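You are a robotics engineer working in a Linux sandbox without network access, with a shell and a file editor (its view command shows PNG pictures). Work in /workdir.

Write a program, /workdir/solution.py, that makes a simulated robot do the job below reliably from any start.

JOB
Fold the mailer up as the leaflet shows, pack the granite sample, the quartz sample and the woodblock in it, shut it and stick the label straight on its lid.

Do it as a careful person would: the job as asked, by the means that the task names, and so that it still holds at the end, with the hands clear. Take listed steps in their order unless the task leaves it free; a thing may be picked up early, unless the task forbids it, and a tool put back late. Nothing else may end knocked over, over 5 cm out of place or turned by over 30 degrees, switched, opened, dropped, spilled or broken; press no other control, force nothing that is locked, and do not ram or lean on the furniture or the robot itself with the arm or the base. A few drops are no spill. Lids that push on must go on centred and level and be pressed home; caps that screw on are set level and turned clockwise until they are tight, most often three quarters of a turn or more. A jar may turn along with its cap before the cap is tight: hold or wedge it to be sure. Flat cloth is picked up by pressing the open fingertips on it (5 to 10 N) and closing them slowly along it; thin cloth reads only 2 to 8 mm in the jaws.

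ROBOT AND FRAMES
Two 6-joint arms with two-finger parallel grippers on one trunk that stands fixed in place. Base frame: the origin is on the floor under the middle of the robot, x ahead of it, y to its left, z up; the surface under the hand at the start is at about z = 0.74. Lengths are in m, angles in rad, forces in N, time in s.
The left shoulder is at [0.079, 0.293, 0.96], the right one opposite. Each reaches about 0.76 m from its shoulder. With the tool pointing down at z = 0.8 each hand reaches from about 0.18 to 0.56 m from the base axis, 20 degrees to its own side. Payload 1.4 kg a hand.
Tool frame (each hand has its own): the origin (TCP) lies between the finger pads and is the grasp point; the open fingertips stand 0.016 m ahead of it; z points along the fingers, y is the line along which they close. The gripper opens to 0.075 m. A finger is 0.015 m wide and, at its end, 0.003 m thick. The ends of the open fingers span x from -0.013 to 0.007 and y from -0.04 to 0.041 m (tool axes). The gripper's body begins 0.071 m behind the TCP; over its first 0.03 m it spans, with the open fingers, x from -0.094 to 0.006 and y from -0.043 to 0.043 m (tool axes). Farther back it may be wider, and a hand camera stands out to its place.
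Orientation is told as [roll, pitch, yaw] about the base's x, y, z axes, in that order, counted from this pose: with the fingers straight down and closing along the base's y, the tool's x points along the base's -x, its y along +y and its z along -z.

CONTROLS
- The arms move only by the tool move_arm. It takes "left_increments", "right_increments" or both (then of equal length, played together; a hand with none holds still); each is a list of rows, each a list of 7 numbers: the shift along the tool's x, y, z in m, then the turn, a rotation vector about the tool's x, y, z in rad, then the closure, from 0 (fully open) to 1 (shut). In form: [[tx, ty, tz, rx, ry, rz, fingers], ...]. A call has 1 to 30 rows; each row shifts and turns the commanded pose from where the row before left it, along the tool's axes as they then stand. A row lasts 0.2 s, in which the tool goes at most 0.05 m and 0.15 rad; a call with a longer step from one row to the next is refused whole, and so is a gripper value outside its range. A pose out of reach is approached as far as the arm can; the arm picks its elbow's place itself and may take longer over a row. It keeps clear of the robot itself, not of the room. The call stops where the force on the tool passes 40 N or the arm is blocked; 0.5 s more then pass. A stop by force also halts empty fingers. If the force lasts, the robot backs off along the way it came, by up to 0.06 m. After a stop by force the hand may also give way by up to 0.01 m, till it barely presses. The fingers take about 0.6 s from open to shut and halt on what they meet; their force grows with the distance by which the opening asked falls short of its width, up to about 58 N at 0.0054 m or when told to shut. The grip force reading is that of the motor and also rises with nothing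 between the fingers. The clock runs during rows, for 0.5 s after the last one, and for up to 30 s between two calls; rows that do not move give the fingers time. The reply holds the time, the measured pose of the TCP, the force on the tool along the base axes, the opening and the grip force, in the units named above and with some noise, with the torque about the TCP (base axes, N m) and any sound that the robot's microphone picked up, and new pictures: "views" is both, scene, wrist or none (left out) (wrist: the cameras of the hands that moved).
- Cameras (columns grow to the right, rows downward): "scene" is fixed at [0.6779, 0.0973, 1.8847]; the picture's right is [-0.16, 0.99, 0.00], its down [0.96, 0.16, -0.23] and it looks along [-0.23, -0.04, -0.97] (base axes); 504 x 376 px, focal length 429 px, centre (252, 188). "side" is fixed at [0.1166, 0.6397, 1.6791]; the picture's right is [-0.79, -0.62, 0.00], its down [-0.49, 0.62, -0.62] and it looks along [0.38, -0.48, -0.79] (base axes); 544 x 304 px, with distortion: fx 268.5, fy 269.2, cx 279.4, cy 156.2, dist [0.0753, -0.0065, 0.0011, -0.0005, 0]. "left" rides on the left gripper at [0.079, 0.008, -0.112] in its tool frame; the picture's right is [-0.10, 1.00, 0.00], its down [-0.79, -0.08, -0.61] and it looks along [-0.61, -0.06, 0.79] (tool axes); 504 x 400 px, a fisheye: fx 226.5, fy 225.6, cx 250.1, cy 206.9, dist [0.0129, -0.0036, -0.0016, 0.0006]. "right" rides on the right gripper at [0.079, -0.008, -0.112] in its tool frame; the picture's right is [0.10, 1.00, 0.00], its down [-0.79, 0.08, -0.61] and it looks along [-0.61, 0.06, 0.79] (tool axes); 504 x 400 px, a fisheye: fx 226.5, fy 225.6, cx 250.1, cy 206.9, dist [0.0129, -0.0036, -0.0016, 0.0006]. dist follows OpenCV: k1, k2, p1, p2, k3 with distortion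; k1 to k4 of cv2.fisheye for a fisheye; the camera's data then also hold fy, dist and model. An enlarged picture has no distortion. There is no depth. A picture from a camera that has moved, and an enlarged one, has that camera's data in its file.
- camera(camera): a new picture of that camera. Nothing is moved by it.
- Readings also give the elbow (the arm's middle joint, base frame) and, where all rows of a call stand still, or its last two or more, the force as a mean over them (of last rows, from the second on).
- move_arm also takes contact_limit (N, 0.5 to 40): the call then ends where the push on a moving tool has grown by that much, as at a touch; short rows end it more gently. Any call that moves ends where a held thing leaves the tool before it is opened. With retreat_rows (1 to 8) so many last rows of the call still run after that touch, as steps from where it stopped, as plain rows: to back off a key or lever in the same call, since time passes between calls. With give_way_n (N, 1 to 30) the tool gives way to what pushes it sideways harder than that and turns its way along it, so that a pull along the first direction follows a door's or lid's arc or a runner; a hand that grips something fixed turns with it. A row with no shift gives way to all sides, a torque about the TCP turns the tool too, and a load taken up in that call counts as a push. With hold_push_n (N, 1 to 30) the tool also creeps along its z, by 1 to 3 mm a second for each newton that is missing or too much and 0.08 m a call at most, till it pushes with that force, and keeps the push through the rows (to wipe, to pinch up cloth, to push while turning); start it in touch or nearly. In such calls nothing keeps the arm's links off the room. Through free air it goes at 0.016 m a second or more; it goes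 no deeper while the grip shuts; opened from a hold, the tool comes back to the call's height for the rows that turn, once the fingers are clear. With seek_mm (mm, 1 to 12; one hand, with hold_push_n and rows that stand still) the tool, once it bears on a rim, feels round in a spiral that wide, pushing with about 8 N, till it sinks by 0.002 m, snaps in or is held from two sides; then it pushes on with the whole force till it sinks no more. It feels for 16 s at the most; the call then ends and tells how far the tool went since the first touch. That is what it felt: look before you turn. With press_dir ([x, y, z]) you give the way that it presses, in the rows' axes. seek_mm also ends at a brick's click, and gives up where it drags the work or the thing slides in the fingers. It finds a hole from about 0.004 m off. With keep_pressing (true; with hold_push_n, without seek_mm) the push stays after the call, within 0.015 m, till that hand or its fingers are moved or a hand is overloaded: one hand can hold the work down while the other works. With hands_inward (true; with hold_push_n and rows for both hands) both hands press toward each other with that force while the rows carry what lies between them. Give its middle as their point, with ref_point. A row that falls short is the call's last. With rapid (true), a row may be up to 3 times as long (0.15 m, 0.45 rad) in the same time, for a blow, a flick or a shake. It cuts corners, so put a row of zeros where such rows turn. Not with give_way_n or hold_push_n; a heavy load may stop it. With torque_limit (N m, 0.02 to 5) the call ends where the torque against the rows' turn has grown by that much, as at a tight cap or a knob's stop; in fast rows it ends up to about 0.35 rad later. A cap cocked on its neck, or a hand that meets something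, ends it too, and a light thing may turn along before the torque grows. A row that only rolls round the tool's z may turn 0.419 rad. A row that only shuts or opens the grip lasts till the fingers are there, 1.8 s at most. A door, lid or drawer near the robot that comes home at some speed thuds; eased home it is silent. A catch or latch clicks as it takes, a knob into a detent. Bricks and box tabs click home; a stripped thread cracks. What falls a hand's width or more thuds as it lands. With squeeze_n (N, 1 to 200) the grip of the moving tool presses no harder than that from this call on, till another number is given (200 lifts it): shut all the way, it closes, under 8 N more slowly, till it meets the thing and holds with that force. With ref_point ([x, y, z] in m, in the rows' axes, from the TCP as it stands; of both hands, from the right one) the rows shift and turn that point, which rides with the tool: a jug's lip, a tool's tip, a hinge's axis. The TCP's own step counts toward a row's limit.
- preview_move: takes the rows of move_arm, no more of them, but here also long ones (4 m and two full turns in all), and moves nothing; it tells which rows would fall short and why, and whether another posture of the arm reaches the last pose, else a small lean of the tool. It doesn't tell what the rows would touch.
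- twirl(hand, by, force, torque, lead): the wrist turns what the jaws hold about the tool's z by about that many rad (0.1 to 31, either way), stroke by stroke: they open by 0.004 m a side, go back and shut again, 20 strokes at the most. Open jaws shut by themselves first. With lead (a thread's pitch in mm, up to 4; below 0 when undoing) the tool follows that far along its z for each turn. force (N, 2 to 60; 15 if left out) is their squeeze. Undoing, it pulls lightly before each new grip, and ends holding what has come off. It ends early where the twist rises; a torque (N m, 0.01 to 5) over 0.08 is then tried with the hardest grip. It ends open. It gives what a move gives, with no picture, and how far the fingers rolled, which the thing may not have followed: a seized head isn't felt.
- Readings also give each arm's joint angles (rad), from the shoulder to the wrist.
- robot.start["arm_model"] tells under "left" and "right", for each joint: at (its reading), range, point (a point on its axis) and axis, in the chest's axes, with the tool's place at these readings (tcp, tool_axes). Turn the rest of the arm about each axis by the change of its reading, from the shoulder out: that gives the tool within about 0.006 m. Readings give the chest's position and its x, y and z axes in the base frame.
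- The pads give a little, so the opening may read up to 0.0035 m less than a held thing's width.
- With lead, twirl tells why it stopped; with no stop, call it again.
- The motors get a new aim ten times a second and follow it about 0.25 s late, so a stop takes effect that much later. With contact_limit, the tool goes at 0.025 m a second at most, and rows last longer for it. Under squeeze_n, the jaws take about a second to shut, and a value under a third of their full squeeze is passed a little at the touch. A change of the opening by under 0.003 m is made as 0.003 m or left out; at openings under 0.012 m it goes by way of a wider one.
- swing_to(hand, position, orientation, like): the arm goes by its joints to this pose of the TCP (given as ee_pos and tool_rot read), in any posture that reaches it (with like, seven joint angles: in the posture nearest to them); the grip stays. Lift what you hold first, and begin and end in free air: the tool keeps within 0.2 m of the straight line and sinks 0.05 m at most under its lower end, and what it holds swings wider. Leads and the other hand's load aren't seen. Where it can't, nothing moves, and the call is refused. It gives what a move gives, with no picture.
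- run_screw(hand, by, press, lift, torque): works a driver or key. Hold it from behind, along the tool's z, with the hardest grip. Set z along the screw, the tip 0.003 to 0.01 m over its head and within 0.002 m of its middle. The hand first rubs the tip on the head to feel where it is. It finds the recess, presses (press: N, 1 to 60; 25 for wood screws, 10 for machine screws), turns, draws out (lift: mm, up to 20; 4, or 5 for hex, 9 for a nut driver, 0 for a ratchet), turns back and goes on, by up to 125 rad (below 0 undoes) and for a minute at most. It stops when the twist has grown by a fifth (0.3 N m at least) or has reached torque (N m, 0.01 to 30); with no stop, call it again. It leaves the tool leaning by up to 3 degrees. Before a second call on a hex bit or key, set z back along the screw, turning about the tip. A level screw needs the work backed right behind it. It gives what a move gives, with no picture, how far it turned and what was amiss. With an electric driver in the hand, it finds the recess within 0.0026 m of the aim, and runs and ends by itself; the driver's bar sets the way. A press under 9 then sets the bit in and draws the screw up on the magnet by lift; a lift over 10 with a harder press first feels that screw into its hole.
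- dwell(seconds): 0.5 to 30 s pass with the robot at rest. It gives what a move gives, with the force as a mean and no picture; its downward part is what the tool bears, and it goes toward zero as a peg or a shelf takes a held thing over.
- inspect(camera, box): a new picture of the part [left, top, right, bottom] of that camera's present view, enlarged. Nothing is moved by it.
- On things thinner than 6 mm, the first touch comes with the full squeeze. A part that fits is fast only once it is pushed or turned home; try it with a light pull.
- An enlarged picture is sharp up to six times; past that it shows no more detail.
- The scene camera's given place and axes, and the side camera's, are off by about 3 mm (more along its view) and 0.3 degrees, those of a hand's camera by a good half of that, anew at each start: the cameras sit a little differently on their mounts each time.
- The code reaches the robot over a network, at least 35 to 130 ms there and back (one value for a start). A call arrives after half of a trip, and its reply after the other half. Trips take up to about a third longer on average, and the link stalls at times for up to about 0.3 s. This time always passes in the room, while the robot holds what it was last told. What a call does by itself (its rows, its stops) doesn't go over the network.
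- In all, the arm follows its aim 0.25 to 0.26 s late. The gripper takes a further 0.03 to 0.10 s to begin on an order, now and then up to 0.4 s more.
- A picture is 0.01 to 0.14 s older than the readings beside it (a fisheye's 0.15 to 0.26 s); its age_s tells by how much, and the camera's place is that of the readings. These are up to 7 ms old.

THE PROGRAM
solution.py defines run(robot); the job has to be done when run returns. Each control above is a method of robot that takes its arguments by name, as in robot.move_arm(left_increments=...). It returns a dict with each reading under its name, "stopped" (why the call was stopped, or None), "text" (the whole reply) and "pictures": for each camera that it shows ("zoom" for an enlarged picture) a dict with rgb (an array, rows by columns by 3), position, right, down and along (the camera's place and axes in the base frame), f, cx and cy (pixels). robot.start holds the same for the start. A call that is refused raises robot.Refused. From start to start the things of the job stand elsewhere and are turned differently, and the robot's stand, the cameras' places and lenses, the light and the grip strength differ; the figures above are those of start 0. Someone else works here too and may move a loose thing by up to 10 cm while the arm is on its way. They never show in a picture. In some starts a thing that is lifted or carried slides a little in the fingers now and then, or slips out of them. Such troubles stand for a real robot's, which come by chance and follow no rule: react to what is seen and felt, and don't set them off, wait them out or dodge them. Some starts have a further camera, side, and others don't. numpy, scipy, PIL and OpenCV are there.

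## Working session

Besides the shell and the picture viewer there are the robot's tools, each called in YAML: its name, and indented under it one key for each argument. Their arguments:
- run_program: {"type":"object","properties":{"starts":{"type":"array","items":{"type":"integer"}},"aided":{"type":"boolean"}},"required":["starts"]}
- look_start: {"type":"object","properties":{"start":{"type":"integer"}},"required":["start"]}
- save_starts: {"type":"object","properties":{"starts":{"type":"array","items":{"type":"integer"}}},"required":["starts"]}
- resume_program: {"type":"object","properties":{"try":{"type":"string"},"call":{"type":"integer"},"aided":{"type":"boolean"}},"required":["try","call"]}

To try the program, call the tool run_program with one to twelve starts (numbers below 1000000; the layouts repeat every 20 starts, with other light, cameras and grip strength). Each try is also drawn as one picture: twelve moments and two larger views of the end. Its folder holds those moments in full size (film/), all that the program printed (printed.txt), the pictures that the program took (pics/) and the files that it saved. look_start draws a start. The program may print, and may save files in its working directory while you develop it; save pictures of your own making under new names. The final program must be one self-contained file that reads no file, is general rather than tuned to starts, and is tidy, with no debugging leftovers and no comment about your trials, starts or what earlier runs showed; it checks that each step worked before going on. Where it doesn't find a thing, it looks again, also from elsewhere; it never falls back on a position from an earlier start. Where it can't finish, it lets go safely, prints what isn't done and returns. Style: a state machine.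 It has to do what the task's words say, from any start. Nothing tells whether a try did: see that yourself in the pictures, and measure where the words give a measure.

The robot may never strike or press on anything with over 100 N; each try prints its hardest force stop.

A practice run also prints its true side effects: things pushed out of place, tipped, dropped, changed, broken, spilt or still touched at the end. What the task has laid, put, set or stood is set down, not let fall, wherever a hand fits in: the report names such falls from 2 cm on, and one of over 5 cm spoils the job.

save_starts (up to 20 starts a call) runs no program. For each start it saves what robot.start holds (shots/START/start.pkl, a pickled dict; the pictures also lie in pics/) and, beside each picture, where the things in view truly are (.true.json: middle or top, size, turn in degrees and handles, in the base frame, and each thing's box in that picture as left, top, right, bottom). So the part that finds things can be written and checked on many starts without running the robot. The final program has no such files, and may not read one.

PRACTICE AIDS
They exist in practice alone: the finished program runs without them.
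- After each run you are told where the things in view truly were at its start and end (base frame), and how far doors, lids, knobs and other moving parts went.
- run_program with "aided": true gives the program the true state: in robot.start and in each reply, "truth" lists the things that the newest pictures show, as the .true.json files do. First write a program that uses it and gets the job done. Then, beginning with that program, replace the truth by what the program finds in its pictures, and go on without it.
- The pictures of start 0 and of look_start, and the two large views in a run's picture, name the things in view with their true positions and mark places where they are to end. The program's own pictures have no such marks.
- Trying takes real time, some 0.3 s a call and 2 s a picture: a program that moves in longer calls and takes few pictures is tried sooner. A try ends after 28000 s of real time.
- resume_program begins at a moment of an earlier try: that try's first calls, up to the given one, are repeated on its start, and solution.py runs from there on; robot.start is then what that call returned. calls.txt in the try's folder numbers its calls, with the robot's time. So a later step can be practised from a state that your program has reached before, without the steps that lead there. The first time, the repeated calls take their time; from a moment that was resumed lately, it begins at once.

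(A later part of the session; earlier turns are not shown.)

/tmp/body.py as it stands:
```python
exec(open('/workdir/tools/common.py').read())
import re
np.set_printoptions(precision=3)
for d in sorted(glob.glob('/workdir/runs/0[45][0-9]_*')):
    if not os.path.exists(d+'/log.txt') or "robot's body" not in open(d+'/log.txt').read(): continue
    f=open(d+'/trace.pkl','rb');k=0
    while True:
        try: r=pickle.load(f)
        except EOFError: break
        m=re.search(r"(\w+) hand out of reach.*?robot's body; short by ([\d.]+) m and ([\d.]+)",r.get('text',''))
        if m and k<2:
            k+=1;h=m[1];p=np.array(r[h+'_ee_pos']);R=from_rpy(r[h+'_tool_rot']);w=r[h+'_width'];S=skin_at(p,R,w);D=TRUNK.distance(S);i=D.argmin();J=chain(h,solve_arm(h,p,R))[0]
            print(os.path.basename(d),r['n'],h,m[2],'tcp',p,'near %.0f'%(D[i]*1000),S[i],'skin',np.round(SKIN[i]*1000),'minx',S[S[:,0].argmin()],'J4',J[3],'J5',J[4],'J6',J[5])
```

```bash
cd /workdir; cat src/c_model.py src/d_track.py dev.py tools/build.py tools/ed.py
```

```text
MM = 0.001
TABLE = 0.74
CARD = 3.0


def mirrored(half):
    return half + [(-u, v) for u, v in half[::-1] if u]


def cut_pattern():
    """The blank's panels: parent, a point on the crease, the way out from it, and the outline (mm, lying flat).

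    u runs to the mailer's right, v from its front wall to its lid. Left and right are those of a person before it."""
    ear = [(99.8, 62.5), (151, 62.5), (155, 66.5), (155, 104), (130, 118.5), (99.8, 120.5)]
    panels = {
        "floor": (None, (0, 0), (0, 0), mirrored([(103.3, -59), (103.3, 59)])),
        "front": ("floor", (0, -59), (0, -1),
                  mirrored([(0, -111), (5.5, -112.5), (9.5, -116.5), (11, -122), (99.8, -122), (99.8, -59)])),
        "back": ("floor", (0, 59), (0, 1), mirrored([(99.8, 59), (99.8, 122)])),
        "lid": ("back", (0, 122), (0, 1), mirrored([(92, 122), (92, 236.4)])),
        "tuck": ("lid", (0, 236.4), (0, 1),
                 mirrored([(87.5, 236.4), (87.5, 272), (86, 280), (81, 287.5), (74, 292.5), (65, 294)]))}
    for side, s in (("left", -1), ("right", 1)):
        for name, parent, outline in (
                ("front ear", "front", [(u, -v) for u, v in ear]),
                ("back ear", "back", ear),
                ("outer", "floor", [(103.3, -59), (110, -60.5), (166.3, -60.5), (166.3, 60.5), (110, 60.5), (103.3, 59)]),
                ("top", side + " outer", [(166.3, -56.5), (173.2, -56.5), (173.2, 56.5), (166.3, 56.5)]),
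                ("inner", side + " top", [(173.2, -56.5), (234.5, -53.5), (234.5, -42), (237.5, -41), (237.5, -21),
                                          (234.5, -20), (234.5, 20), (237.5, 21), (237.5, 41), (234.5, 42),
                                          (234.5, 53.5), (173.2, 56.5)]),
                ("wing", "lid", [(92, 125), (100, 126.5), (110, 131), (120, 139), (130, 150), (138, 161),
                                 (146.5, 174), (146.5, 211.5), (92, 230)])):
            panels[side + " " + name] = (parent, (s * outline[0][0], 0), (s, 0), [(s * u, v) for u, v in outline])
    return panels


PANELS = cut_pattern()
NAMES = list(PANELS)
SLOTS = [[(a * u, b * v) for u, v in ((94.5, 18.5), (94.5, 43.5), (99.2, 43.5), (99.2, 18.5))]
         for a in (-1, 1) for b in (-1, 1)]


def pattern_map():
    """The flat blank as a picture of panel numbers, four pixels to the millimetre."""
    image = np.full((1800, 2000), 255, np.uint8)
    for number, outline in [(i, PANELS[n][3]) for i, n in enumerate(NAMES)] + [(255, s) for s in SLOTS]:
        cv2.fillPoly(image, [np.round((np.array(outline) + (250, 140)) * 4).astype(np.int32)], number)
    return image


PATTERN = pattern_map()


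def panel_at(uv):
    """The number of the panel at these places (mm) of the flat blank, 255 beside it."""
    ij = np.clip(np.nan_to_num(np.round((uv + (250, 140)) * 4)), 0, (1999, 1799)).astype(int)
    return PATTERN[ij[..., 1], ij[..., 0]]


def rim_samples(spacing=3.0):
    """Points along every panel's outline: panel number, place (mm) and outward direction."""
    out = []
    for number, outline in [(i, PANELS[n][3]) for i, n in enumerate(NAMES)] + [(0, s) for s in SLOTS]:
        corners = np.array(outline, float)
        for a, b in zip(corners, np.roll(corners, -1, 0)):
            length = np.linalg.norm(b - a)
            normal = np.array([b[1] - a[1], a[0] - b[0]]) / length
            if panel_at((a + b) / 2 - 0.8 * normal) != number:
                normal = -normal
            count = int(length / spacing - 0.4)
            out += [(number, *(a + (b - a) * (k + 1) / (count + 1)), *normal) for k in range(count)]
    out = np.array(out)
    return out[:, 0].astype(int), out[:, 1:3], out[:, 3:5]


RIM_PANEL, RIM_PLACE, RIM_OUT = rim_samples()
FACE_PLACE = np.array([uv for uv in itertools.product(range(-230, 231, 20), range(-114, 294, 20)) if panel_at(np.array(uv)) != 255])
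FACE_PANEL = panel_at(FACE_PLACE)


def lineage(name):
    return [] if name == "floor" else lineage(PANELS[name][0]) + [name]


class Mailer:
    """Where the mailer's floor lies and how far (degrees) each panel is folded."""

    def __init__(self, p, R, angles=None):
        self.p, self.R = np.array(p, float), np.array(R, float)
        self.angles = dict.fromkeys(NAMES[1:], 0.0)
        self.angles.update(angles or {})

    @classmethod
    def lying(cls, x, y, yaw, angles=None):
        return cls((x, y, TABLE), rot(EZ, yaw), angles)

    @property
    def yaw(self):
        return math.atan2(self.R[1, 0], self.R[0, 0])

    def folded(self, angles):
        return Mailer(self.p, self.R, {**self.angles, **angles})

    def at(self, u, v, z):
        return self.p + self.R @ np.array([u, v, z]) * MM

    def frames(self):
        """For each panel the turn and shift that take its flat middle plane (m) into the base frame."""
        frames = {"floor": (self.R, self.at(0, 0, CARD / 2))}
        for name in NAMES[1:]:
            parent, crease, out, _ = PANELS[name]
            R, p = frames[parent]
            turned = R @ rot((out[1], -out[0], 0), math.radians(self.angles[name]))
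            frames[name] = (turned, p + (R - turned)[:, :2] @ crease * MM)
        return frames

    def carried(self, panels, places):
        """Where these places of the flat blank (panel numbers, mm) now are, and their panels' axes."""
        R, p = (np.array(column)[panels] for column in zip(*self.frames().values()))
        return p + np.einsum("nij,nj->ni", R[:, :, :2], places) * MM, R

    def covers(self, origin, rays):
        """Which panel each ray meets first (255 for none), and after what length."""
        nearest, depth = np.full(len(rays), 255), np.full(len(rays), np.inf)
        for number, (R, p) in enumerate(self.frames().values()):
            o, d = (origin - p) @ R / MM, rays @ R
            length = -o[2] / np.where(np.abs(d[:, 2]) < 1e-9, 1e-9, d[:, 2])
            hit = (panel_at(o[:2] + length[:, None] * d[:, :2]) == number) & (length > 0) & (length * MM < depth)
            nearest[hit], depth[hit] = number, length[hit] * MM
        return nearest, depth

WARMTH_GAP = 0.73


class View(Picture):
    """A picture with its pixels sorted into card (tone near 1) and table (tone near 0)."""

    def __init__(self, data):
        super().__init__(data)
        smooth = cv2.GaussianBlur(self.rgb.astype(np.float32), (0, 0), 0.9)
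        warmth = np.log((smooth[..., 0] + 4) / (smooth[..., 2] + 4))
        levels = np.arange(-0.7, 1.0, 0.01)
        counts = np.histogram(warmth[smooth.max(-1) > 35], np.r_[levels, 1.0])[0].astype(np.float32)
        counts = np.sqrt(cv2.GaussianBlur(counts[None], (0, 0), 4)[0] + 1)
        table = levels[15 + np.argmax(counts[15:75] * counts[88:148])]
        self.red = smooth[..., 0]
        self.tone = ((warmth - table) / WARMTH_GAP).astype(np.float32)
        self.tone[smooth.max(-1) < 14] = 0.5

    def read(self, image, pixels, outside=0.5):
        pixels = pixels.astype(np.float32)
        return cv2.remap(image, pixels[..., 0], pixels[..., 1], cv2.INTER_LINEAR, borderValue=outside)


def outline_points(view, mailer):
    """The points of the mailer's outline in this view: panel, place, pixel, and the picture's outward direction.

    Of a standing panel that is seen edge-on, the outer face makes the outline."""
    middle, R = mailer.carried(RIM_PANEL, RIM_PLACE)
    out, normal = np.einsum("nij,nj->ni", R[:, :, :2], RIM_OUT), R[:, :, 2]
    rim, sight = np.cross(normal, out), middle - view.position
    sight /= np.linalg.norm(sight, axis=1)[:, None]
    facing = (normal * sight).sum(1)
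    edge_on = (np.abs(facing) <= 0.15) & (np.abs(normal[:, 2]) < 0.5) & (np.abs((rim * sight).sum(1)) < 0.7)
    face = normal * np.sign(np.where(edge_on, (normal * (middle - mailer.p)).sum(1), -facing))[:, None]
    points = middle + face * CARD / 2 * MM
    out[edge_on], middle[edge_on] = face[edge_on], points[edge_on]
    pixels = view.project(points)
    along = view.project(points + rim * MM) - pixels
    across = along[:, ::-1] * (1, -1) / np.maximum(np.linalg.norm(along, axis=1), 1e-9)[:, None]
    across *= np.sign(((view.project(points + out * MM) - pixels) * across).sum(1))[:, None]
    height, width = view.red.shape
    keep = ((np.abs(facing) > 0.15) | edge_on) & (sight @ view.axes[2] > 0.3)
    keep &= ((pixels > 4) & (pixels < (width - 5, height - 5))).all(1)
    for beyond in (1.0, 3.2):
        keep[keep] = mailer.covers(view.position, middle[keep] + out[keep] * beyond * MM - view.position)[0] == 255
    return RIM_PANEL[keep], points[keep], pixels[keep], across[keep]


def find_edges(view, pixels, across, reach):
    """How far (px) outward from each pixel the card gives way to the table or the floor; nan where it does not."""
    steps = np.arange(-reach - 4, reach + 8.0)
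    line = pixels[:, None] + across[:, None] * steps[:, None]
    red, tone = view.read(view.red, line, 0), view.read(view.tone, line)
    n = len(steps) - 11
    drop = (red[:, 2:n + 4] - red[:, 4:n + 6]) / (red[:, 1:n + 3] + 10)
    before, here, after = drop[:, :-2], drop[:, 1:-1], drop[:, 2:]
    beyond = np.min([tone[:, 4 + k:4 + k + n] for k in range(1, 7)], 0)
    table = (beyond < 0.25) | ((beyond < 0.62) & (red[:, 10:10 + n] > 0.5 * red[:, 2:2 + n]))
    good = (here >= before) & (here > after) & (here > 0.07) & (tone[:, 2:2 + n] > 0.72) & table
    place = steps[4:4 + n] + 0.5 * (before - after) / np.minimum(before - 2 * here + after, -1e-6)
    best = np.argmax(np.where(good, here / (1 + np.abs(place) / reach) ** 2, 0), 1)
    rows = np.arange(len(pixels))
    return np.where(good[rows, best], place[rows, best], np.nan)


def fit_mailer(view, guess, doubt, loose=None, reaches=(24, 16, 10, 6, 4, 3, 3)):
    """Lays the mailer's outline on the picture's.

    doubt: the covariance of the guess's shift and turn; loose: how unsure some creases are (degrees).
    Returns the mailer, what the picture tells of its pose (6 x 6) and how many points of the outline agree."""
    loose = loose or {}
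    prior = np.diag(np.r_[np.zeros(6), 1 / np.radians(list(loose.values())) ** 2])
    prior[:6, :6] = np.linalg.inv(doubt)
    x, mailer, told, agreeing = np.zeros(len(prior)), guess, np.zeros_like(prior), 0
    for reach in reaches:
        panel, points, pixels, across = outline_points(view, mailer)
        miss = find_edges(view, pixels, across, reach) if len(pixels) else np.zeros(0)
        seen = np.isfinite(miss)
        if seen.sum() < 12:
            return guess, np.zeros((6, 6)), 0
        panel, points, pixels, across, miss = panel[seen], points[seen], pixels[seen], across[seen], miss[seen]
        slope = np.stack([((view.project(points + e * 1e-5) - pixels) * across).sum(1) / 1e-5 for e in np.eye(3)], 1)
        J = [*slope.T, *np.cross(points - mailer.p, slope).T]
        frames = mailer.frames()
        for name in loose:
            (R, p), (_, crease, out, _) = frames[name], PANELS[name]
            carried = np.array([name in lineage(n) for n in NAMES])[panel]
            J.append(carried * (np.cross(points - p - R[:, :2] @ crease * MM, slope) @ R @ (out[1], -out[0], 0)))
        J, step = np.array(J).T, np.zeros(len(x))
        for scale in np.geomspace(reach, max(reach / 6, 0.7), 5):
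            weight = 1 / (1 + ((miss - J @ step) / scale) ** 2) ** 2
            told = J.T @ (J * weight[:, None]) / (2 * scale) ** 2
            step = np.linalg.solve(told + prior, J.T @ (weight * miss) / (2 * scale) ** 2 - prior @ x)
        x += step
        turn = from_rotvec(x[3:6])
        mailer = Mailer(guess.p + x[:3], turn @ guess.R,
                        {**guess.angles, **{n: guess.angles[n] + math.degrees(a) for n, a in zip(loose, x[6:])}})
        agreeing = int((np.abs(miss - J @ step) < 1.2).sum())
    if loose:
        told = told[:6, :6] - told[:6, 6:] @ np.linalg.solve((told + prior)[6:, 6:], told[6:, :6])
    return mailer, told, agreeing


def gainsaying(view, mailer):
    """How many points just inside the mailer's outline fall on bare table."""
    points = mailer.carried(RIM_PANEL, RIM_PLACE - 4 * RIM_OUT)[0]
    return int((view.read(view.tone, view.project(points)) < 0.15).sum())


def search_near(view, guess, far=0.12, turn=0.6):
    """The mailer, folded as guessed, moved to where it covers the most card and the least table."""
    evidence = cv2.GaussianBlur((view.tone > 0.7).astype(np.float32) - (view.tone < 0.25), (0, 0), 2)
    for count, share in ((21, 1), (9, 0.12)):
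        points, steps = guess.carried(FACE_PANEL, FACE_PLACE)[0] - guess.p, np.linspace(-share, share, count)
        places = guess.p + far * np.array(list(itertools.product(steps, steps, [0])))
        scores = [view.read(evidence, view.project(places[:, None] + points @ rot(EZ, a).T), 0).sum(1) for a in turn * steps]
        k, i = np.unravel_index(np.argmax(scores), np.shape(scores))
        guess = Mailer(places[i], rot(EZ, turn * steps[k]) @ guess.R, guess.angles)
    return guess


def table_map(view, image, low, high, cell, z=TABLE, outside=0.5):
    """The picture laid out on a level plane: rows run along x, columns along y."""
    x, y = np.meshgrid(np.arange(low[0], high[0], cell), np.arange(low[1], high[1], cell), indexing="ij")
    return view.read(image, view.project(np.stack([x, y, np.full_like(x, z)], -1)), outside)


def search_blank(view):
    """The flat blank anywhere on the table, or None."""
    cell, low, half = 0.005, np.array([-0.1, -0.6]), 0.32
    tone = table_map(view, view.tone, low, (1.0, 0.85), cell)
    evidence = (tone > 0.7).astype(np.float32) - (tone < 0.3)
    offsets = np.stack(np.meshgrid(*[np.arange(-half, half + 1e-6, cell)] * 2, indexing="ij"), -1) / MM
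    best = (-np.inf,)
    for yaw in np.radians(np.arange(0, 360, 4)):
        inside = (panel_at(offsets @ rot(EZ, yaw)[:2, :2]) != 255).astype(np.float32)
        score = cv2.matchTemplate(evidence, 2 * inside - cv2.dilate(inside, np.ones((9, 9))), cv2.TM_CCORR)
        _, top, _, (j, i) = cv2.minMaxLoc(score)
        best = max(best, (top / inside.sum(), *(low + half + np.array([i, j]) * cell), yaw))
    mailer, _, agreeing = fit_mailer(view, Mailer.lying(*best[1:]), lying_doubt(0.01, 0.06), reaches=(6, 4, 3, 3))
    return Mailer.lying(*mailer.p[:2], mailer.yaw) if best[0] > 0.6 and agreeing > 120 else None


def lying_doubt(shift, turn):
    return np.diag([shift, shift, 1e-5, 1e-5, 1e-5, turn]) ** 2


def near_edge(view):
    """The x of the table's edge before the robot."""
    cell, first = 0.001, 0.12
    tone = np.clip(table_map(view, view.tone, (first, -0.45), (0.42, 0.5), cell), -0.1, 0.45)
    step = np.percentile(tone[:-8] - tone[8:], 55, axis=1)
    weight = np.maximum(step - 0.6 * step.max(), 0) * (np.abs(np.arange(len(step)) - step.argmax()) < 10)
    return first + cell * (4 + weight @ np.arange(len(step)) / weight.sum())


import base64, zlib, pickle, time, traceback
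np.set_printoptions(precision=1, suppress=True, linewidth=200)
LOG = open("log.txt", "w"); TRACE = open("trace.pkl", "wb")
def log(*a): print(*a, file=LOG, flush=True)
SHORT = {"front": "front wall", "back": "back wall", "lid": "lid", "tuck": "tuck flap"}
for _s in SIDE:
    SHORT.update({_s + " front ear": _s + " front ear", _s + " back ear": _s + " back ear", _s + " outer": _s + " outer wall",
                  _s + " top": _s + " wall top", _s + " inner": _s + " inner wall", _s + " wing": _s + " lid wing"})
LAYOUTS = [(0.404, 0.047), (0.349, 0.118), (0.415, 0.061), (0.454, -0.037), (0.474, -0.094), (0.36, 0.131), (0.49, -0.028), (0.469, 0.162), (0.34, 0.088), (0.451, 0.098), (0.453, 0.157), (0.448, 0.02), (0.426, 0.05), (0.451, 0.333), (0.472, 0.073), (0.497, 0.134), (0.352, 0.002), (0.449, 0.017), (0.455, 0.194), (0.417, 0.177)]
def abbr(n): return "".join(w[0] for w in n.split()) if " " in n else n[:4]


class Tap:
    """Counts calls and keeps the truth."""
    def __init__(s, robot, n=0):
        s.r, s.n, s.start, s.Refused, s.truth, s.t = robot, n, robot.start, robot.Refused, {}, robot.start.get("t", 0)
        s.keep(robot.start); s.job = None
        if "left" not in (s.start.get("pictures") or {}):
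            dummy = dict(rgb=np.zeros((4, 4, 3), np.uint8), position=[0, 0, 0], right=[1, 0, 0], down=[0, 1, 0], along=[0, 0, 1], f=1, cx=1, cy=1)
            s.start = {**s.start, "pictures": {"left": dummy, "right": dummy}}
    def keep(s, r):
        if r.get("truth"): s.truth = {e["name"]: e for e in r["truth"]}
        s.t = r.get("t", s.t)
    def __getattr__(s, name):
        def call(**k):
            s.n += 1
            r = getattr(s.r, name)(**k); s.keep(r)
            rec = {q: v for q, v in r.items() if q not in ("pictures",)}
            rec.update(n=s.n, call=name, opts={q: v for q, v in k.items() if "incr" not in q}, cams=list(r.get("pictures") or []))
            j = s.job
            if j and j.mailer: rec.update(mailer=(j.mailer.p, j.mailer.R, dict(j.mailer.angles)), hand=j.hand, scene_error=j.rig.scene_error,
                arms={h: dict(offsets=a.offsets, mount=a.mount, shift=a.shift, camera=a.camera, q=a.true_angles - a.offsets, aim=a.aim) for h, a in j.arms.items()})
            pickle.dump(rec, TRACE); TRACE.flush()
            if name not in ("camera", "inspect"):
                for l in r["text"].split("\n"):
                    if not l.startswith(("t:", "left_", "right_", "chest")) and "joints allow" not in l and "stops so far" not in l and l.strip(): log("   TEXT #%d" % s.n, l[:200])
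            return r
        return call


class Dev(Job):
    def __init__(s, robot):
        s.tap = Tap(robot); super().__init__(s.tap); s.tap.job = s
    def true_angles(s):
        return {n: s.tap.truth["mailer " + t]["now"] for n, t in SHORT.items() if "mailer " + t in s.tap.truth}
    def true_pose(s):
        m = s.tap.truth.get("mailer")
        if not m or s.mailer is None: return ""
        return "pose err %s %.1f tilt %s" % ((s.mailer.at(0, 0, 1.5) - m["centre"]) @ s.mailer.R * 1000, math.degrees(wrap(s.mailer.yaw - math.radians(m["yaw"]))), m.get("tilt"))
    def hands(s, only_helper=False):
        out = ""
        for h in (s.hand, OTHER[s.hand]):
            a = s.arms[h]
            if (h == s.hand and not only_helper) or np.any(a.aim["push"]):
                out += " %s %s d%s F%s w%.1f/%.0f" % (h[0], np.round(s.aim_of(h)).astype(int), np.round(s.place_of(h) - s.aim_of(h)).astype(int), np.round(a.push @ s.mailer.R * (-SIDE[s.hand], 1, 1)).astype(int), a.width * 1000, a.reading.get(h + '_finger_force', 0))
        return out
    def note(s, tag, cams=None):
        if "dry" in s.tap.start: return
        if tag in ("hold", "slid"): return log(tag + s.hands(True))
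        angles, pose, first = {}, "", s.tap.n + 1
        for c in cams or (s.hand,):
            if c in SIDE: s.rig.look(c)
            elif c in s.cams or c == "label":
                p, size = (s.arms["right"].tip, 0.08) if c == "label" else (s.mailer.at(0, 20, 40), 0.2) if s.mailer.angles["lid"] < 80 else (s.mailer.at(10, 0, 66), 0.09)
                if c == "label": c = "side" if "side" in s.cams else "scene"
                pic = Picture(s.cams[c]); u, v = pic.project(p); k = size * pic.f[0] / np.linalg.norm(p - pic.position); H, W = pic.rgb.shape[:2]
                s.tap.inspect(camera=c, box=[int(max(0, u - k * W / H)), int(max(0, v - k)), int(min(W, u + k * W / H)), int(min(H, v + k))])
            angles.update(s.true_angles()); pose = s.true_pose() or pose
            e = s.tap.truth.get("label")
            if e and hasattr(s, "spin"): angles = {}; pose = "label %s yaw %.1f tilt %s size %s" % ((e["centre"] - s.mailer.p) @ s.mailer.R * 1000, e["yaw"] - math.degrees(s.mailer.yaw), e["tilt"], e["size"])
        log("%s #%d t%.0f" % (tag, first, s.tap.t) + s.hands(), "|", " ".join("%s=%.0f" % (abbr(n), a) for n, a in angles.items() if abs(a) > 1 or abs(s.mailer.angles[n]) > 1), "|", pose)
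    def observe(s, hand=None, expect=None):
        if "dry" in s.tap.start:
            s.mailer = s.mailer.folded({n: float(np.ravel(a)[0]) for n, a in (expect or {}).items()}); return 200
        n = super().observe(hand, expect); t = s.true_angles()
        log("  look #%d %s n=%d" % (s.tap.n, hand, n), " ".join("%s %.0f/%s" % (abbr(m), s.mailer.angles[m], "%.0f" % t[m] if m in t else "?") for m in NAMES[1:] if m in (expect or {}) or abs(t.get(m, s.mailer.angles[m]) - s.mailer.angles[m]) > 3), s.true_pose())
        if CHEAT: s.mailer = s.mailer.folded(t)
        return n
    def true_blocks(s):
        return [np.r_[e["centre"][:2], math.radians(e["yaw"] + 90)] for n, e in s.tap.truth.items() if n.endswith("sample") or n == "woodblock"]
    def take_stock(s):
        super().take_stock(); tb = s.true_blocks(); e = s.tap.truth.get("label")
        err = lambda b, t: "%.0f,%.0f,%.0f" % (*(b[:2] - t[:2]) * 1000, (math.degrees(b[2] - t[2]) + 90) % 180 - 90)
        log("  stock #%d" % s.tap.n, [("%.3f,%.3f" % tuple(b[:2]), err(b, min(tb, key=lambda t: np.linalg.norm(t[:2] - b[:2]))) if tb else "") for b in s.blocks],
            e and err(s.label, np.r_[e["centre"][:2], math.radians(e["yaw"] + 90)]), s.true_pose())
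    def drag(s, b, g):
        log("  drag %.3f,%.3f -> %.3f,%.3f" % (*b[:2], *g[:2])); super().drag(b, g)
    def stroke(s, g, *a):
        m = s.mailer; super().stroke(g, *a)
        log("  stroke (%.3f %.3f %.0f) -> (%.3f %.3f %.0f) miss %s %.1f" % (*m.p[:2], math.degrees(m.yaw), *g.p[:2], math.degrees(g.yaw), (s.mailer.p - g.p)[:2] * 1000, math.degrees(wrap(s.mailer.yaw - g.yaw))))
    def save(s, state):
        keep = pack_up({k: v for k, v in s.__dict__.items() if k not in ("tap", "rig", "arms", "cams", "zone")})
        arms = {h: {k: v for k, v in a.__dict__.items()} for h, a in s.arms.items()}
        for a in arms.values(): a["reading"] = {k: v for k, v in a["reading"].items() if k not in ("pictures", "text", "truth")}
        cams = {c: {k: v for k, v in d.items() if k != "rgb"} | {"shape": np.shape(d["rgb"])} for c, d in s.cams.items()}
        open("state_%03d_%s.pkl" % (s.tap.n, state), "wb").write(zlib.compress(pickle.dumps(dict(state=state, n=s.tap.n, t=s.tap.t, keep=keep, arms=arms, cams=cams, scene_error=s.rig.scene_error))))
    def restore(s, d):
        s.__dict__.update(unpack(d["keep"])); s.tap.n = d["n"]; s.rig.scene_error = d["scene_error"]
        for h, a in d["arms"].items(): s.arms[h].__dict__.update(a)
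        s.cams = {c: {**v, "rgb": np.zeros(v["shape"], np.uint8) + 50} for c, v in d["cams"].items()}
        s.rig.scene = View(s.cams["scene"]); return d["state"] if d["state"] and not START else START


def pack_up(x):
    if type(x).__name__ in ("Box", "Ground", "Mailer"): return {"__class": type(x).__name__, **pack_up(x.__dict__)}
    if isinstance(x, dict): return {k: pack_up(v) for k, v in x.items()}
    if isinstance(x, list): return [pack_up(v) for v in x]
    return x.astype(np.float16) if isinstance(x, np.ndarray) and x.size > 1e4 and x.dtype == np.float32 else x
def unpack(x):
    if isinstance(x, dict) and "__class" in x:
        o = object.__new__(globals()[x["__class"]]); o.__dict__.update({k: unpack(v) for k, v in x.items() if k != "__class"}); return o
    if isinstance(x, dict): return {k: unpack(v) for k, v in x.items()}
    if isinstance(x, list): return [unpack(v) for v in x]
    return x.astype(np.float32) if isinstance(x, np.ndarray) and x.dtype == np.float16 else x


def dev_step(s, state):
    if state == STOP: return None
    s.visits = getattr(s, "visits", 0) + 1
    if s.visits > 60: return None
    log("== %s #%d t%.0f" % (state, s.tap.n, s.tap.t))
    try: state = Job.step(s, state)
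    except Trouble as e:
        log("TROUBLE %s" % e); s.note("failed", ("left", "right", "side"))
        if not RETRY: return None
        raise
    s.tap.dwell(seconds=0.5); s.save(state); return state
Dev.step = dev_step


def run(robot):
    job = Dev(robot); state = "survey"
    if "scene" in (robot.start.get("pictures") or {}) and robot.start.get("t", 0) == 0:
        m = job.tap.truth.get("mailer"); job.layout = m and int(np.argmin(np.linalg.norm(np.array(LAYOUTS) - m["centre"][:2], axis=1)))
        job.cams = {c: d for c, d in robot.start["pictures"].items() if c in ("scene", "side")}
    else:
        saved = [pickle.loads(zlib.decompress(base64.b64decode(b))) for b in SAVED]
        key = lambda r: np.r_[r["left_ee_pos"], r["right_ee_pos"]]
        state = job.restore(min(saved, key=lambda d: np.linalg.norm(key(d["arms"]["left"]["reading"]) - key(robot.start)) if "left_ee_pos" in robot.start else 0))
    try: job.run(state)
    except Exception as e:
        log(traceback.format_exc()); print("CRASH", e)
"""build.py [stop=STATE] [cheat=0] [state pkl files...] -> solution.py (dev build)"""
import sys,glob,base64,os
opt=dict(a.split('=',1) for a in sys.argv[1:] if '=' in a)
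src=''.join(open(f).read() for f in sorted(glob.glob('/workdir/src/[a-y]_*.py')))
saved=[base64.b64encode(open(a,'rb').read()).decode() for a in sys.argv[1:] if '=' not in a]
src+='\n\nSTART=%r\nSTOP=%r\nCHEAT=%s\nRETRY=%s\nSAVED=%r\n'%(opt.get('start'),opt.get('stop','-'),opt.get('cheat','0'),opt.get('retry','1'),saved)+open('/workdir/dev.py').read()
if os.path.exists('/workdir/over.py'): src+='\n'+open('/workdir/over.py').read()
open('/workdir/solution.py','w').write(src)
def sub(f,a,b):
    f='/workdir/src/'+f if '/' not in f else f
    s=open(f).read(); assert s.count(a)==1,(f,a,s.count(a)); open(f,'w').write(s.replace(a,b))
def between(f,a,b,new):
    f='/workdir/src/'+f if '/' not in f else f
    s=open(f).read(); assert s.count(a)==1,(f,a,s.count(a)); i=s.index(a); j=s.index(b,i+1) if b else len(s); open(f,'w').write(s[:i]+new+s[j:])
```

```bash
cd /workdir; cat tools/dry.py; cat tools/sec.sh tools/tr.sh; tools/sec.sh 061_start62 shut 30 210; tools/sec.sh 061_start68 shut 40 210
```

```text
"""dry.py LAYOUTS [stop=STATE] [touch=1] [times=1] : runs states without physics, reports tight spots"""
import sys,os,pickle,functools,warnings,inspect as _i
warnings.simplefilter('ignore')
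os.makedirs('/tmp/dry',exist_ok=True);os.chdir('/tmp/dry')
exec(compile(open('/workdir/solution.py').read(),'solution.py','exec'));exec(open('/workdir/tools/body.py').read())
@functools.lru_cache(None)
def cloud(w): return hand_cloud(w*0.001)
def gaps(st):
    C={};B={};out={}
    for h,(p,R,w) in st.items():
        C[h]=cloud(int(round(w*200))*5)@R.T+p;q=solve_arm(h,p,R);out['m'+h[0]]=margin(h,p,R)*1000/17.45
        B[h]=arm_balls(h,q)
        if getattr(JOB,'feeder',None): out['feed'+h[0]]=min(b.distance(C[h]).min() for b in JOB.feeder[:1 if hasattr(JOB,'spin') else 2])*1000
        out['cam'+h[0]]=(C[h][-12:,2].min()-0.74)*1000
        allp=np.r_[np.c_[C[h],np.zeros(len(C[h]))],B[h][8:]]
        out['body'+h[0]]=min(TRUNK.distance(skin_at(p,R,w)).min(),(TRUNK.distance(B[h][8:,:3])-B[h][8:,3]).min())*1000
    d=cKDTree(C['left']).query(C['right'],distance_upper_bound=0.06)[0].min()
    for a,b in (('left','right'),('right','left')):
        d=min(d,(cKDTree(C[a]).query(B[b][:,:3])[0]-B[b][:,3]).min())
    d=min(d,(np.linalg.norm(B['left'][:,None,:3]-B['right'][None,:,:3],axis=2)-B['left'][:,None,3]-B['right'][None,:,3]).min())
    out['hh']=d*1000
    return out
_g=np.stack(np.meshgrid(np.arange(-240,240,3.),np.arange(-122,295,3.)),-1).reshape(-1,2);_n=panel_at(_g)
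GRID={n:np.r_[_g[_n==i],RIM_PLACE[RIM_PANEL==i]] for i,n in enumerate(NAMES)}
def hand_depth(pts,p,R,w):
    """rough signed distance (mm) of points to the hand"""
    x,y,z=((pts-p)@R).T;h=TIP-z;ay=np.abs(y)
    x0,t=np.interp(h,FINGER[:,0],FINGER[:,1]),np.interp(h,FINGER[:,0],FINGER[:,2])
    fin=np.max([-h,h-0.08,(x0-x)*0.72,x-0.007,w/2-ay,ay-w/2-t],0)
    body=np.max([0.071-h+0.009,h-0.105,-0.096-x,x-0.007,ay-0.043],0)
    cyl=np.max([0.1-h,h-0.21,np.hypot(x+0.044,y)-0.031],0)
    cam=np.max([np.abs(x-0.088)-0.016,ay-0.019,np.abs(h-0.138)-0.016],0)
    rod=np.max([np.abs(x-0.035)-0.05,ay-0.006,np.abs(h-0.138)-0.006],0)
    return np.min([fin,body,cyl,cam,rod],0)*1000
def touching(m,h,p,R,w,lim=3):
    out={}
    q=solve_arm(h,p,R);B=arm_balls(h,q)[8:] if q is not None else np.zeros((0,4))
    for n,(Rn,pn) in m.frames().items():
        pts=pn+GRID[n]@Rn[:,:2].T*MM;d=hand_depth(pts,p,R,w).min()-1.5
        if len(B) and pts[:,2].max()>0.85: d=min(d,(np.linalg.norm(pts[:,None]-B[:,:3],axis=2)-B[:,3]).min()*1000)
        if d<lim and (pts[:,2].max()>0.75 or d<-3): out[h[0]+':'+abbr(n)]=d
    return out
class Fake:
    class Refused(Exception): pass
    def __init__(s):
        s.start=pickle.load(open('/workdir/shots/2/start.pkl','rb'));s.start['dry']=1
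    def dwell(s,**k): return dict(JOB.arms['left'].reading|{k:v for k,v in JOB.arms['right'].reading.items() if k.startswith('right')},text='',t=JOB.tap.t+k.get('seconds',0))
    camera=inspect=dwell
def dry_move(s,ways,rest=0,**opt):
    aims={h:s.arms[h].steps(w) for h,w in ways.items()};n=max(map(len,aims.values()))+rest
    plans={h:s.arms[h].commands(a+a[-1:]*(n-len(a))) for h,a in aims.items()};worst={}
    def keep(d,i):
        for k,v in d.items():
            if v<worst.get(k,(999,))[0]: worst[k]=(v,i)
    for i in range(n):
        for h in ways:
            a=s.arms[h];a.commanded,a.drag,a.aim=plans[h][i]
        if i%STRIDE and i<n-1: continue
        keep({k:v for k,v in gaps({h:(*a.commanded,a.aim['gap']) for h,a in s.arms.items()}).items() if k[:3]!='cam'},i)
        keep({k+('' if k[:3]=='cam' else "'"):v for k,v in gaps({h:(*a.tcp(a.aim),a.aim['gap']) for h,a in s.arms.items()}).items()},i)
        for h in ways:
            if JOB.mailer and TOUCH: keep(touching(JOB.mailer,h,*s.arms[h].tcp(s.arms[h].aim),s.arms[h].aim['gap']),i)
    for h,a in s.arms.items():
        p,R=a.tcp(a.aim);q=solve_arm(h,p,R);P,A,_,_=chain(h,q);q=q+FLEX*(np.cross(A,p-P)@a.aim['push']);p,R=chain(h,q)[2:]
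        a.reading={**a.reading,h+'_joint angles':np.insert(q,2,0),h+'_width':0.04 if abs(a.aim['gap']-0.03)<1e-6 else a.aim['gap'],h+'_ee_pos':p,h+'_wrist_force':-a.aim['push'],h+'_tool_rot':Rotation.from_matrix(R@DOWN).as_euler('xyz')}
    JOB.tap.t+=0.2*n+0.7;s.clicks+=1
    lim=LIM
    bad=' '.join('%s=%.0f@%d'%(k,v,i) for k,(v,i) in worst.items() if (TOUCH if ':' in k else v<lim[k[0]]))
    fr=[f for f in _i.stack() if f.filename=='solution.py' and f.function not in ('go','work','move','run')]
    if bad: print('  ','<'.join('%s:%d'%(f.function,f.lineno) for f in fr[:2]),JOB.hand[0],'n=%d'%n,bad)
    return True
Rig.move=dry_move;STRIDE=2;TOUCH=False;LIM={'m':1,'c':10,'b':4,'h':8,'f':8}
def truth(i):
    return {e['name']:e for f in glob.glob(f'/workdir/shots/{i}/pics/*.true.json') for e in json.load(open(f))['things']}
import glob,json
from PIL import Image
def loadv(f):
    d=json.load(open(f[:-4]+'.json'));d['rgb']=np.array(Image.open(f).convert('RGB'));return View(d)
class Dry(Dev):
    def look_over(s,around=None,half=0): s.park(*SIDE);return [s.view,s.view]
    def take_stock(s):
        s.park(*SIDE)
        if not hasattr(s,'ground'):
            t=truth(s.i);P=lambda e:np.r_[e['centre'][:2],math.radians(e['yaw']+90)]
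            s.blocks=[P(e) for n,e in t.items() if n.endswith('sample') or n=='woodblock'];s.label=P(t['label']);s.feeder=feeder_boxes(s.label)
            s.taken=bulky(table_map(s.view,strangeness(s.view,s.mailer,s.feeder),LOW,HIGH,CELL));s.taken[:round(0.55/CELL)]=False;s.taken[:25]=True
            s.ground=Ground(s.taken,[b.corners for b in s.feeder])
    def sight_block(s,h,b): return b
    def require_grip(s,h,w): pass
    def look_in_tray(s): pass
    def drag(s,b,g): super().drag(b,g);s.blocks=[g if x is b else x for x in s.blocks]
    def pick(s,h,b): r=super().pick(h,b);s.blocks=s.others(b);return r
def setup(i):
    global JOB
    JOB=Dry(Fake());JOB.i=JOB.layout=i;JOB.park(*SIDE)
    f=sorted(glob.glob('/workdir/runs/0[14]7_start%d/pics/*_scene.png'%i))[1:] or glob.glob('/workdir/shots/%d/pics/*scene.png'%i)
    JOB.view=loadv(f[0]);m=truth(i)['mailer'];JOB.mailer=Mailer.lying(*m['centre'][:2],math.radians(m['yaw']));JOB.edge=near_edge(JOB.view);return JOB
if __name__=='__main__':
    a=sys.argv[1:];opt=dict(x.split('=') for x in a if '=' in x);TOUCH='touch' in opt
    for i in [int(x) for x in a if x.isdigit()]:
        job=setup(i);state='plan';print('--',i);ts=[]
        try:
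            while state and state!=opt.get('stop') and len(ts)<40:
                t=job.tap.t;name=state;state=getattr(job,state)();ts.append('%s %.0f'%(name,job.tap.t-t))
        except Trouble as e: print('TROUBLE',state,e)
        print(', '.join(ts) if 'times' in opt else '',int(job.tap.t))
#!/bin/bash
# sec.sh RUN_startS STATE [lines]: log from the first visit of STATE on
awk "/^== $2/{p=1} p" /workdir/runs/$1/log.txt | grep -v "stops so far" | sed 's/pose err//; s/tilt 0$//; s/(the readings.*//; s/; the commanded.*//; s/ w0.0\/4[0-9]//g; s/  */ /g; s/\[ /[/g; s/rfe 0\/[0-9]* //' | cut -c1-${4:-210} | head -${3:-30}
#!/bin/bash
# tr.sh RUN [before] [max]: lines before the first TROUBLEs
for d in /workdir/runs/$1*; do echo "-- $(basename $d)"; grep -v "^slid\|^hold" $d/log.txt | grep -m ${3:-1} -B ${2:-3} TROUBLE | sed 's/pose err//; s/tilt 0$//; s/(the readings.*//; s/; the commanded.*//; s/ l \[[^|]*w0.0[^|]*|/|/' | cut -c1-220; done
== shut #391 t744
 look #393 right n=150 lid -1/-1 tuck 50/50 lt 90/93 [-2.4 1.9 0.3] -0.0 
over #395 t750 r [40 28 237] d[2 -1 0] F[-1 1 0] w64.9/0 | lid=-1 tuck=50 lfe=90 lbe=90 lo=90 lt=93 li=87 lw=96 rt=90 rw=96 | [-2.4 1.9 0.3] -0.0 
pushed #398 t754 r [40 10 162] d[1 4 0] F[0 -1 -3] w61.2/0 | back=89 lid=1 tuck=115 lfe=90 lo=90 lt=93 lw=96 rbe=90 rt=90 rw=96 | [-2.4 1.9 0.3] -0.0 
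pushed 8 2.6 #401 t756 r [40 2 162] d[1 -6 -6] F[0 -1 -2] w46.4/2 | lid=11 tuck=113 lfe=90 lt=93 lw=96 rbe=90 ro=90 rt=90 ri=89 rw=96 | [-2.4 1.9 0.3] -0.0 
pushed 17 2.2 #403 t758 r [40 -11 152] d[1 0 -2] F[1 -1 -2] w46.2/1 | lid=16 tuck=113 lfe=90 lt=93 lw=95 rbe=90 ro=90 rt=90 ri=89 rw=96 | [-2.4 1.9 0.3] -0.0 
pushed 26 2.2 #405 t759 r [40 -23 140] d[1 4 2] F[0 0 -3] w46.2/1 | lid=21 tuck=114 lt=93 lw=95 rfe=90 rbe=90 ro=90 rt=90 ri=89 rw=96 | [-2.4 1.9 0.3] -0.0 
pushed 35 2.6 #407 t761 r [40 -33 127] d[1 6 5] F[0 0 -4] w46.2/2 | lid=28 tuck=115 lt=93 lw=95 rfe=90 rbe=90 ro=90 rt=90 ri=89 rw=96 | [-2.4 1.9 0.3] -0.0 
pushed 44 3.3 #410 t763 r [40 -40 112] d[1 3 4] F[-2 1 -4] w46.4/2 | fron=90 lid=38 tuck=116 lw=95 rfe=90 rbe=90 ro=90 rt=90 ri=89 rw=96 | [-2.4 1.9 0.3] -0.0 
pushed 52 3.7 #412 t764 r [40 -43 99] d[0 3 5] F[-1 1 -5] w46.4/3 | fron=90 lid=46 tuck=117 lw=95 rfe=90 rbe=90 ro=90 rt=90 ri=89 rw=96 | [-2.4 1.9 0.3] -0.0 
 TEXT #413 stopped in row 4 (right hand): the held thing left the tool
pushed 59 4.1 #416 t768 r [40 -46 89] d[0 1 2] F[1 2 -4] w44.0/4 | fron=90 lid=56 tuck=115 lw=95 rfe=90 rbe=90 ro=90 rt=90 ri=89 rw=96 | [-0.4 0.9 0.3] -0.0 
pushed 65 4.3 #420 t771 r [40 -48 82] d[2 -4 -7] F[0 0 -3] w44.0/3 | fron=90 lid=71 tuck=104 lt=93 rfe=90 rbe=90 ro=90 rt=90 ri=89 rw=96 | [-0.4 0.9 0.3] -0.0 
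pushed 70 3.6 #422 t772 r [40 -51 75] d[0 -4 -3] F[1 2 -4] w43.8/2 | fron=90 back=91 lid=74 tuck=103 rfe=90 rbe=90 ro=90 rt=90 ri=89 rw=96 | [-0.4 0.9 0.3] -0.0 
opened #425 t775 r [40 -32 83] d[5 -4 -8] F[1 -2 -2] w49.7/1 | fron=89 lid=86 tuck=94 lt=93 rfe=90 rbe=90 ro=90 rt=90 ri=89 rw=96 | [-1.3 3.9 0.3] 1.0 
pressed #428 t777 r [40 -36 68] d[5 0 0] F[-1 0 -12] w49.5/0 | fron=89 lid=91 tuck=88 lt=93 rfe=90 rbe=90 ro=90 rt=90 ri=89 rw=96 | [-1.3 3.9 0.3] 1.0 
 look #431 right n=182 lid 93/? lt 90/93 [-3.4 3.5 0.2] -0.8 
shut #432 t781 r [133 -46 130] d[5 -4 -4] F[1 -1 0] w49.7/0 | lfe=90 lo=90 lt=93 li=87 lw=95 rfe=90 ro=90 rt=90 ri=89 rw=96 | [-3.4 3.5 0.2] -0.8 
== take_label #434 t782
 stock #439 [] -1,-1,0 [-3.4 3.5 0.2] -0.8 
label seen [-1.9 -5.2 -0.5] 0.90 #447 t804 r [312 126 125] d[0 1 1] F[0 0 -1] w23.8/0 | | label [309. 197.5 75.3] yaw 1.8 tilt 0 size [0.06, 0.08, 0.0]
before 25 0 35 #449 t806 r [311 144 67] d[0 0 0] F[0 1 -1] w23.8/0 | | label [309. 197.5 75.3] yaw 1.8 tilt 0 size [0.06, 0.08, 0.0]
under #452 t809 r [310 170 67] d[-1 1 0] F[0 1 -1] w23.8/0 | | label [309. 197.5 75.3] yaw 1.8 tilt 0 size [0.06, 0.08, 0.0]
pinched #455 t812 r [311 169 75] d[1 2 5] F[0 -2 0] w0.2/57 | | label [309. 198.5 81.3] yaw 1.8 tilt 1 size [0.06, 0.08, 0.0]
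peeling #458 t814 r [310 172 95] d[1 -2 -3] F[0 -1 0] w0.2/57 | | label [309. 196.5 87.3] yaw 1.8 tilt 17 size [0.06, 0.08, 0.0]
peeled, left on feeder 0.43 #462 t817 r [310 184 160] d[0 2 2] F[0 0 1] w0.2/58 | | label [307.1 207.5 149.3] yaw 2.8 tilt 30 size [0.06, 0.08, 0.0]
== lay_label #464 t819
 look #466 right n=153 [2.1 2.5 0.3] -0.6 
label sighted [19. 15.8 -4.9] 0.60 #468 t825 r [16 -11 119] d[1 -1 -2] F[0 0 0] w0.2/57 | | label [17.9 5.3 98.2] yaw 0.6 tilt 40 size [0.06, 0.08, 0.0]
touched #470 t828 r [21 -18 93] d[2 0 -1] F[0 0 0] w0.2/57 | | label [23.9 4.3 82.2] yaw -0.4 tilt 22 size [0.06, 0.08, 0.0]
== shut #403 t746
 look #405 right n=185 lid -1/-1 tuck 50/50 rt 90/93 [-0. 3.1 1.7] 0.1 
over #407 t752 r [40 28 237] d[-1 1 1] F[0 0 -1] w65.1/0 | lid=-1 tuck=50 lfe=90 lbe=90 lo=90 lt=91 li=88 lw=95 rt=93 rw=98 | [-0. 3.1 1.7] 0.1 
pushed #410 t756 r [40 10 162] d[0 8 17] F[-2 1 -9] w61.0/1 | back=91 lid=10 tuck=92 lfe=90 lo=90 lt=91 li=88 lw=95 rt=93 rw=98 | [-0. 3.1 1.7] 0.1 
pushed 8 2.6 #413 t757 r [40 2 162] d[-5 -9 3] F[1 -1 -4] w46.7/1 | lid=12 tuck=101 lfe=90 lo=90 lt=91 lw=95 ro=90 rt=93 ri=86 rw=98 | [-0. 3.1 1.7] 0.1 
pushed 17 1.7 #415 t759 r [40 -11 152] d[-4 0 6] F[1 0 -4] w46.7/1 | lid=14 tuck=106 lfe=90 lt=91 lw=95 rbe=90 ro=90 rt=93 ri=86 rw=98 | [-0. 3.1 1.7] 0.1 
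pushed 26 1.7 #417 t760 r [40 -23 140] d[-6 7 9] F[1 -2 -3] w46.7/0 | lid=17 tuck=112 lfe=90 lt=91 lw=95 rbe=90 ro=90 rt=93 ri=86 rw=98 | [-0. 3.1 1.7] 0.1 
pushed 35 2.4 #419 t762 r [40 -33 127] d[-6 8 11] F[1 0 -5] w46.7/1 | lid=24 tuck=114 lt=91 lw=95 rfe=90 rbe=90 ro=90 rt=93 ri=86 rw=98 | [-0. 3.1 1.7] 0.1 
pushed 44 3.4 #422 t764 r [40 -40 112] d[-5 5 12] F[-1 1 -5] w47.1/3 | fron=90 lid=33 tuck=116 lw=95 rfe=90 rbe=90 ro=90 rt=93 ri=86 rw=98 | [-0. 3.1 1.7] 0.1 
 TEXT #423 stopped in row 3 (right hand): the held thing left the tool
 TEXT #425 stopped in row 1 (right hand): the held thing left the tool
pushed 52 4.3 #428 t770 r [40 -43 99] d[-8 -10 3] F[1 4 -4] w45.1/3 | fron=90 lid=54 tuck=104 lw=95 rfe=90 rbe=90 ro=90 rt=93 ri=86 rw=98 | [2.9 1.9 1.7] 1.1 
 TEXT #430 stopped in row 3 (right hand): the held thing left the tool
pushed 59 3.7 #433 t776 r [40 -46 89] d[-4 -4 4] F[0 3 -5] w41.9/1 | fron=90 lid=60 tuck=100 lw=95 rfe=90 rbe=90 ro=90 rt=93 ri=86 rw=98 | [-0.7 -5.9 1.7] 0.1 
pushed 65 3.6 #437 t778 r [40 -48 82] d[-6 3 11] F[-1 3 -7] w42.1/2 | fron=91 lid=61 tuck=100 lw=95 rfe=90 rbe=90 ro=90 rt=93 ri=86 rw=98 | [0.1 -9. 1.7] 0.1 
pushed 70 4.5 #439 t780 r [40 -51 75] d[-8 9 18] F[-2 2 -10] w42.1/3 | fron=91 back=91 lid=61 tuck=101 rfe=90 rbe=90 ro=90 rt=93 ri=86 rw=98 | [1.9 -11.1 1.7] 0.1 
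opened #442 t782 r [40 -32 83] d[4 3 -5] F[0 -2 -4] w48.3/1 | fron=90 lid=84 tuck=64 lt=91 rfe=90 rbe=90 ro=90 rt=93 ri=86 rw=98 | [-4.6 -4.6 1.7] 1.1 
pressed #445 t784 r [40 -36 68] d[4 3 7] F[-3 2 -15] w51.1/0 | fron=91 lid=87 tuck=46 lt=91 rfe=90 rbe=90 ro=90 rt=93 ri=86 rw=98 | [-4.6 -4.6 1.7] 1.1 
 look #448 right n=202 lid 54/? tuck 88/55 rt 90/93 [-2.2 1.1 2.1] 0.3 
shut #449 t788 r [127 -54 130] d[7 -4 -4] F[0 0 0] w51.3/0 | tuck=55 lfe=90 lo=90 lt=91 lw=95 rfe=90 ro=90 rt=93 ri=86 rw=98 | [-2.2 1.1 2.1] 0.3 
TROUBLE the lid panel is folded by 54 degrees only
failed #451 t788 r [127 -54 130] d[7 -4 -4] F[0 0 0] w51.3/0 | tuck=55 lfe=90 lo=90 lt=91 lw=95 rfe=90 ro=90 rt=93 ri=86 rw=98 | [-2.2 1.1 2.1] 0.3 
 look #458 None n=188 tuck 88/55 [-5.8 -0.8 2.1] 0.9 
== shut #458 t798
 look #460 right n=203 lid 98/52 tuck 88/55 rt 90/93 [-2.6 3.1 1.8] 0.5 
over #462 t805 r [40 -52 44] d[-2 15 11] F[-1 1 -1] w75.0/0 | fron=91 back=91 lid=84 tuck=69 rfe=90 rbe=90 ro=90 rt=93 ri=87 rw=97 | [29.5 -28.9 1.8] -4.5 
pushed #465 t809 r [40 -34 15] d[-13 22 23] F[0 1 -1] w75.0/0 | fron=91 back=91 lid=83 tuck=75 rfe=90 rbe=90 ro=90 rt=93 ri=87 rw=97 | [40.3 -48.6 1.8] -12.5 
pushed 107 2.6 #468 t811 r [40 -33 7] d[-17 30 31] F[-1 3 -6] w75.0/0 | fron=91 back=91 lid=83 tuck=77 rfe=90 rbe=90 ro=90 rt=93 ri=87 rw=97 | [43. -54.8 1.8] -13.5 
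pushed 17 5.5 #470 t814 r [40 -11 152] d[10 -37 -22] F[0 0 0] w46.7/0 | fron=91 lid=52 tuck=67 lw=95 rfe=90 rbe=90 ro=90 rt=93 ri=87 rw=97 | [42.9 -55.8 1.8] -13.5 
pushed 26 2.3 #472 t815 r [40 -23 140] d[9 -9 -15] F[0 0 0] w46.7/0 | fron=91 back=91 lid=52 tuck=67 rfe=90 rbe=90 ro=90 rt=93 ri=87 rw=97 | [42.9 -55.8 1.8] -13.5 
pushed 35 1.3 #474 t817 r [40 -33 127] d[9 -2 -12] F[-2 2 1] w46.7/0 | fron=91 back=91 lid=52 tuck=67 rfe=90 rbe=90 ro=90 rt=93 ri=87 rw=97 | [42.9 -55.8 1.8] -13.5 
pushed 44 1.0 #477 t818 r [40 -40 112] d[6 5 -5] F[1 0 0] w46.7/0 | fron=91 back=91 lid=52 tuck=67 rfe=90 rbe=90 ro=90 rt=93 ri=87 rw=97 | [42.9 -55.8 1.8] -13.5 
pushed 52 1.3 #479 t820 r [40 -43 99] d[7 6 -3] F[-1 0 0] w46.7/0 | fron=91 back=91 lid=54 tuck=67 rfe=90 rbe=90 ro=90 rt=93 ri=87 rw=97 | [42.9 -55.8 1.8] -13.5 
pushed 59 1.6 #481 t821 r [40 -46 89] d[7 6 -1] F[1 0 0] w43.7/0 | fron=91 back=91 lid=56 tuck=67 rfe=90 rbe=90 ro=90 rt=93 ri=87 rw=97 | [42.9 -55.8 1.8] -13.5 
pushed 65 1.9 #484 t823 r [40 -48 82] d[8 7 -4] F[0 0 -2] w43.7/1 | fron=91 back=91 lid=60 tuck=67 rfe=90 rbe=90 ro=90 rt=93 ri=87 rw=97 | [42.9 -55.8 1.8] -13.5 
pushed 70 2.1 #486 t824 r [40 -51 75] d[7 7 -4] F[1 0 -1] w43.7/0 | fron=91 back=91 lid=62 tuck=68 rfe=90 rbe=90 ro=90 rt=93 ri=87 rw=97 | [42.9 -55.8 1.8] -13.5 
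opened #489 t827 r [40 -32 83] d[12 -19 -18] F[0 1 0] w49.7/0 | fron=91 lid=52 tuck=67 lfe=90 rfe=90 rbe=90 ro=90 rt=93 ri=87 rw=97 | [42.9 -55.8 1.8] -13.5 
pressed #492 t829 r [40 -36 68] d[29 -30 -36] F[0 0 -1] w49.7/0 | fron=91 lid=52 tuck=67 lfe=90 rfe=90 rbe=90 ro=90 rt=93 ri=87 rw=97 | [42.9 -55.8 1.8] -13.5 
 look #495 right n=159 lid 54/52 tuck 88/67 rt 90/93 [-1. 3.3 1.8] -1.7 
shut #496 t833 r [149 -142 130] d[1 -3 -1] F[0 -1 0] w49.7/0 | fron=91 lid=52 tuck=67 lw=95 rfe=90 rbe=90 ro=90 rt=93 ri=87 rw=97 | [-1. 3.3 1.8] -1.7 
```

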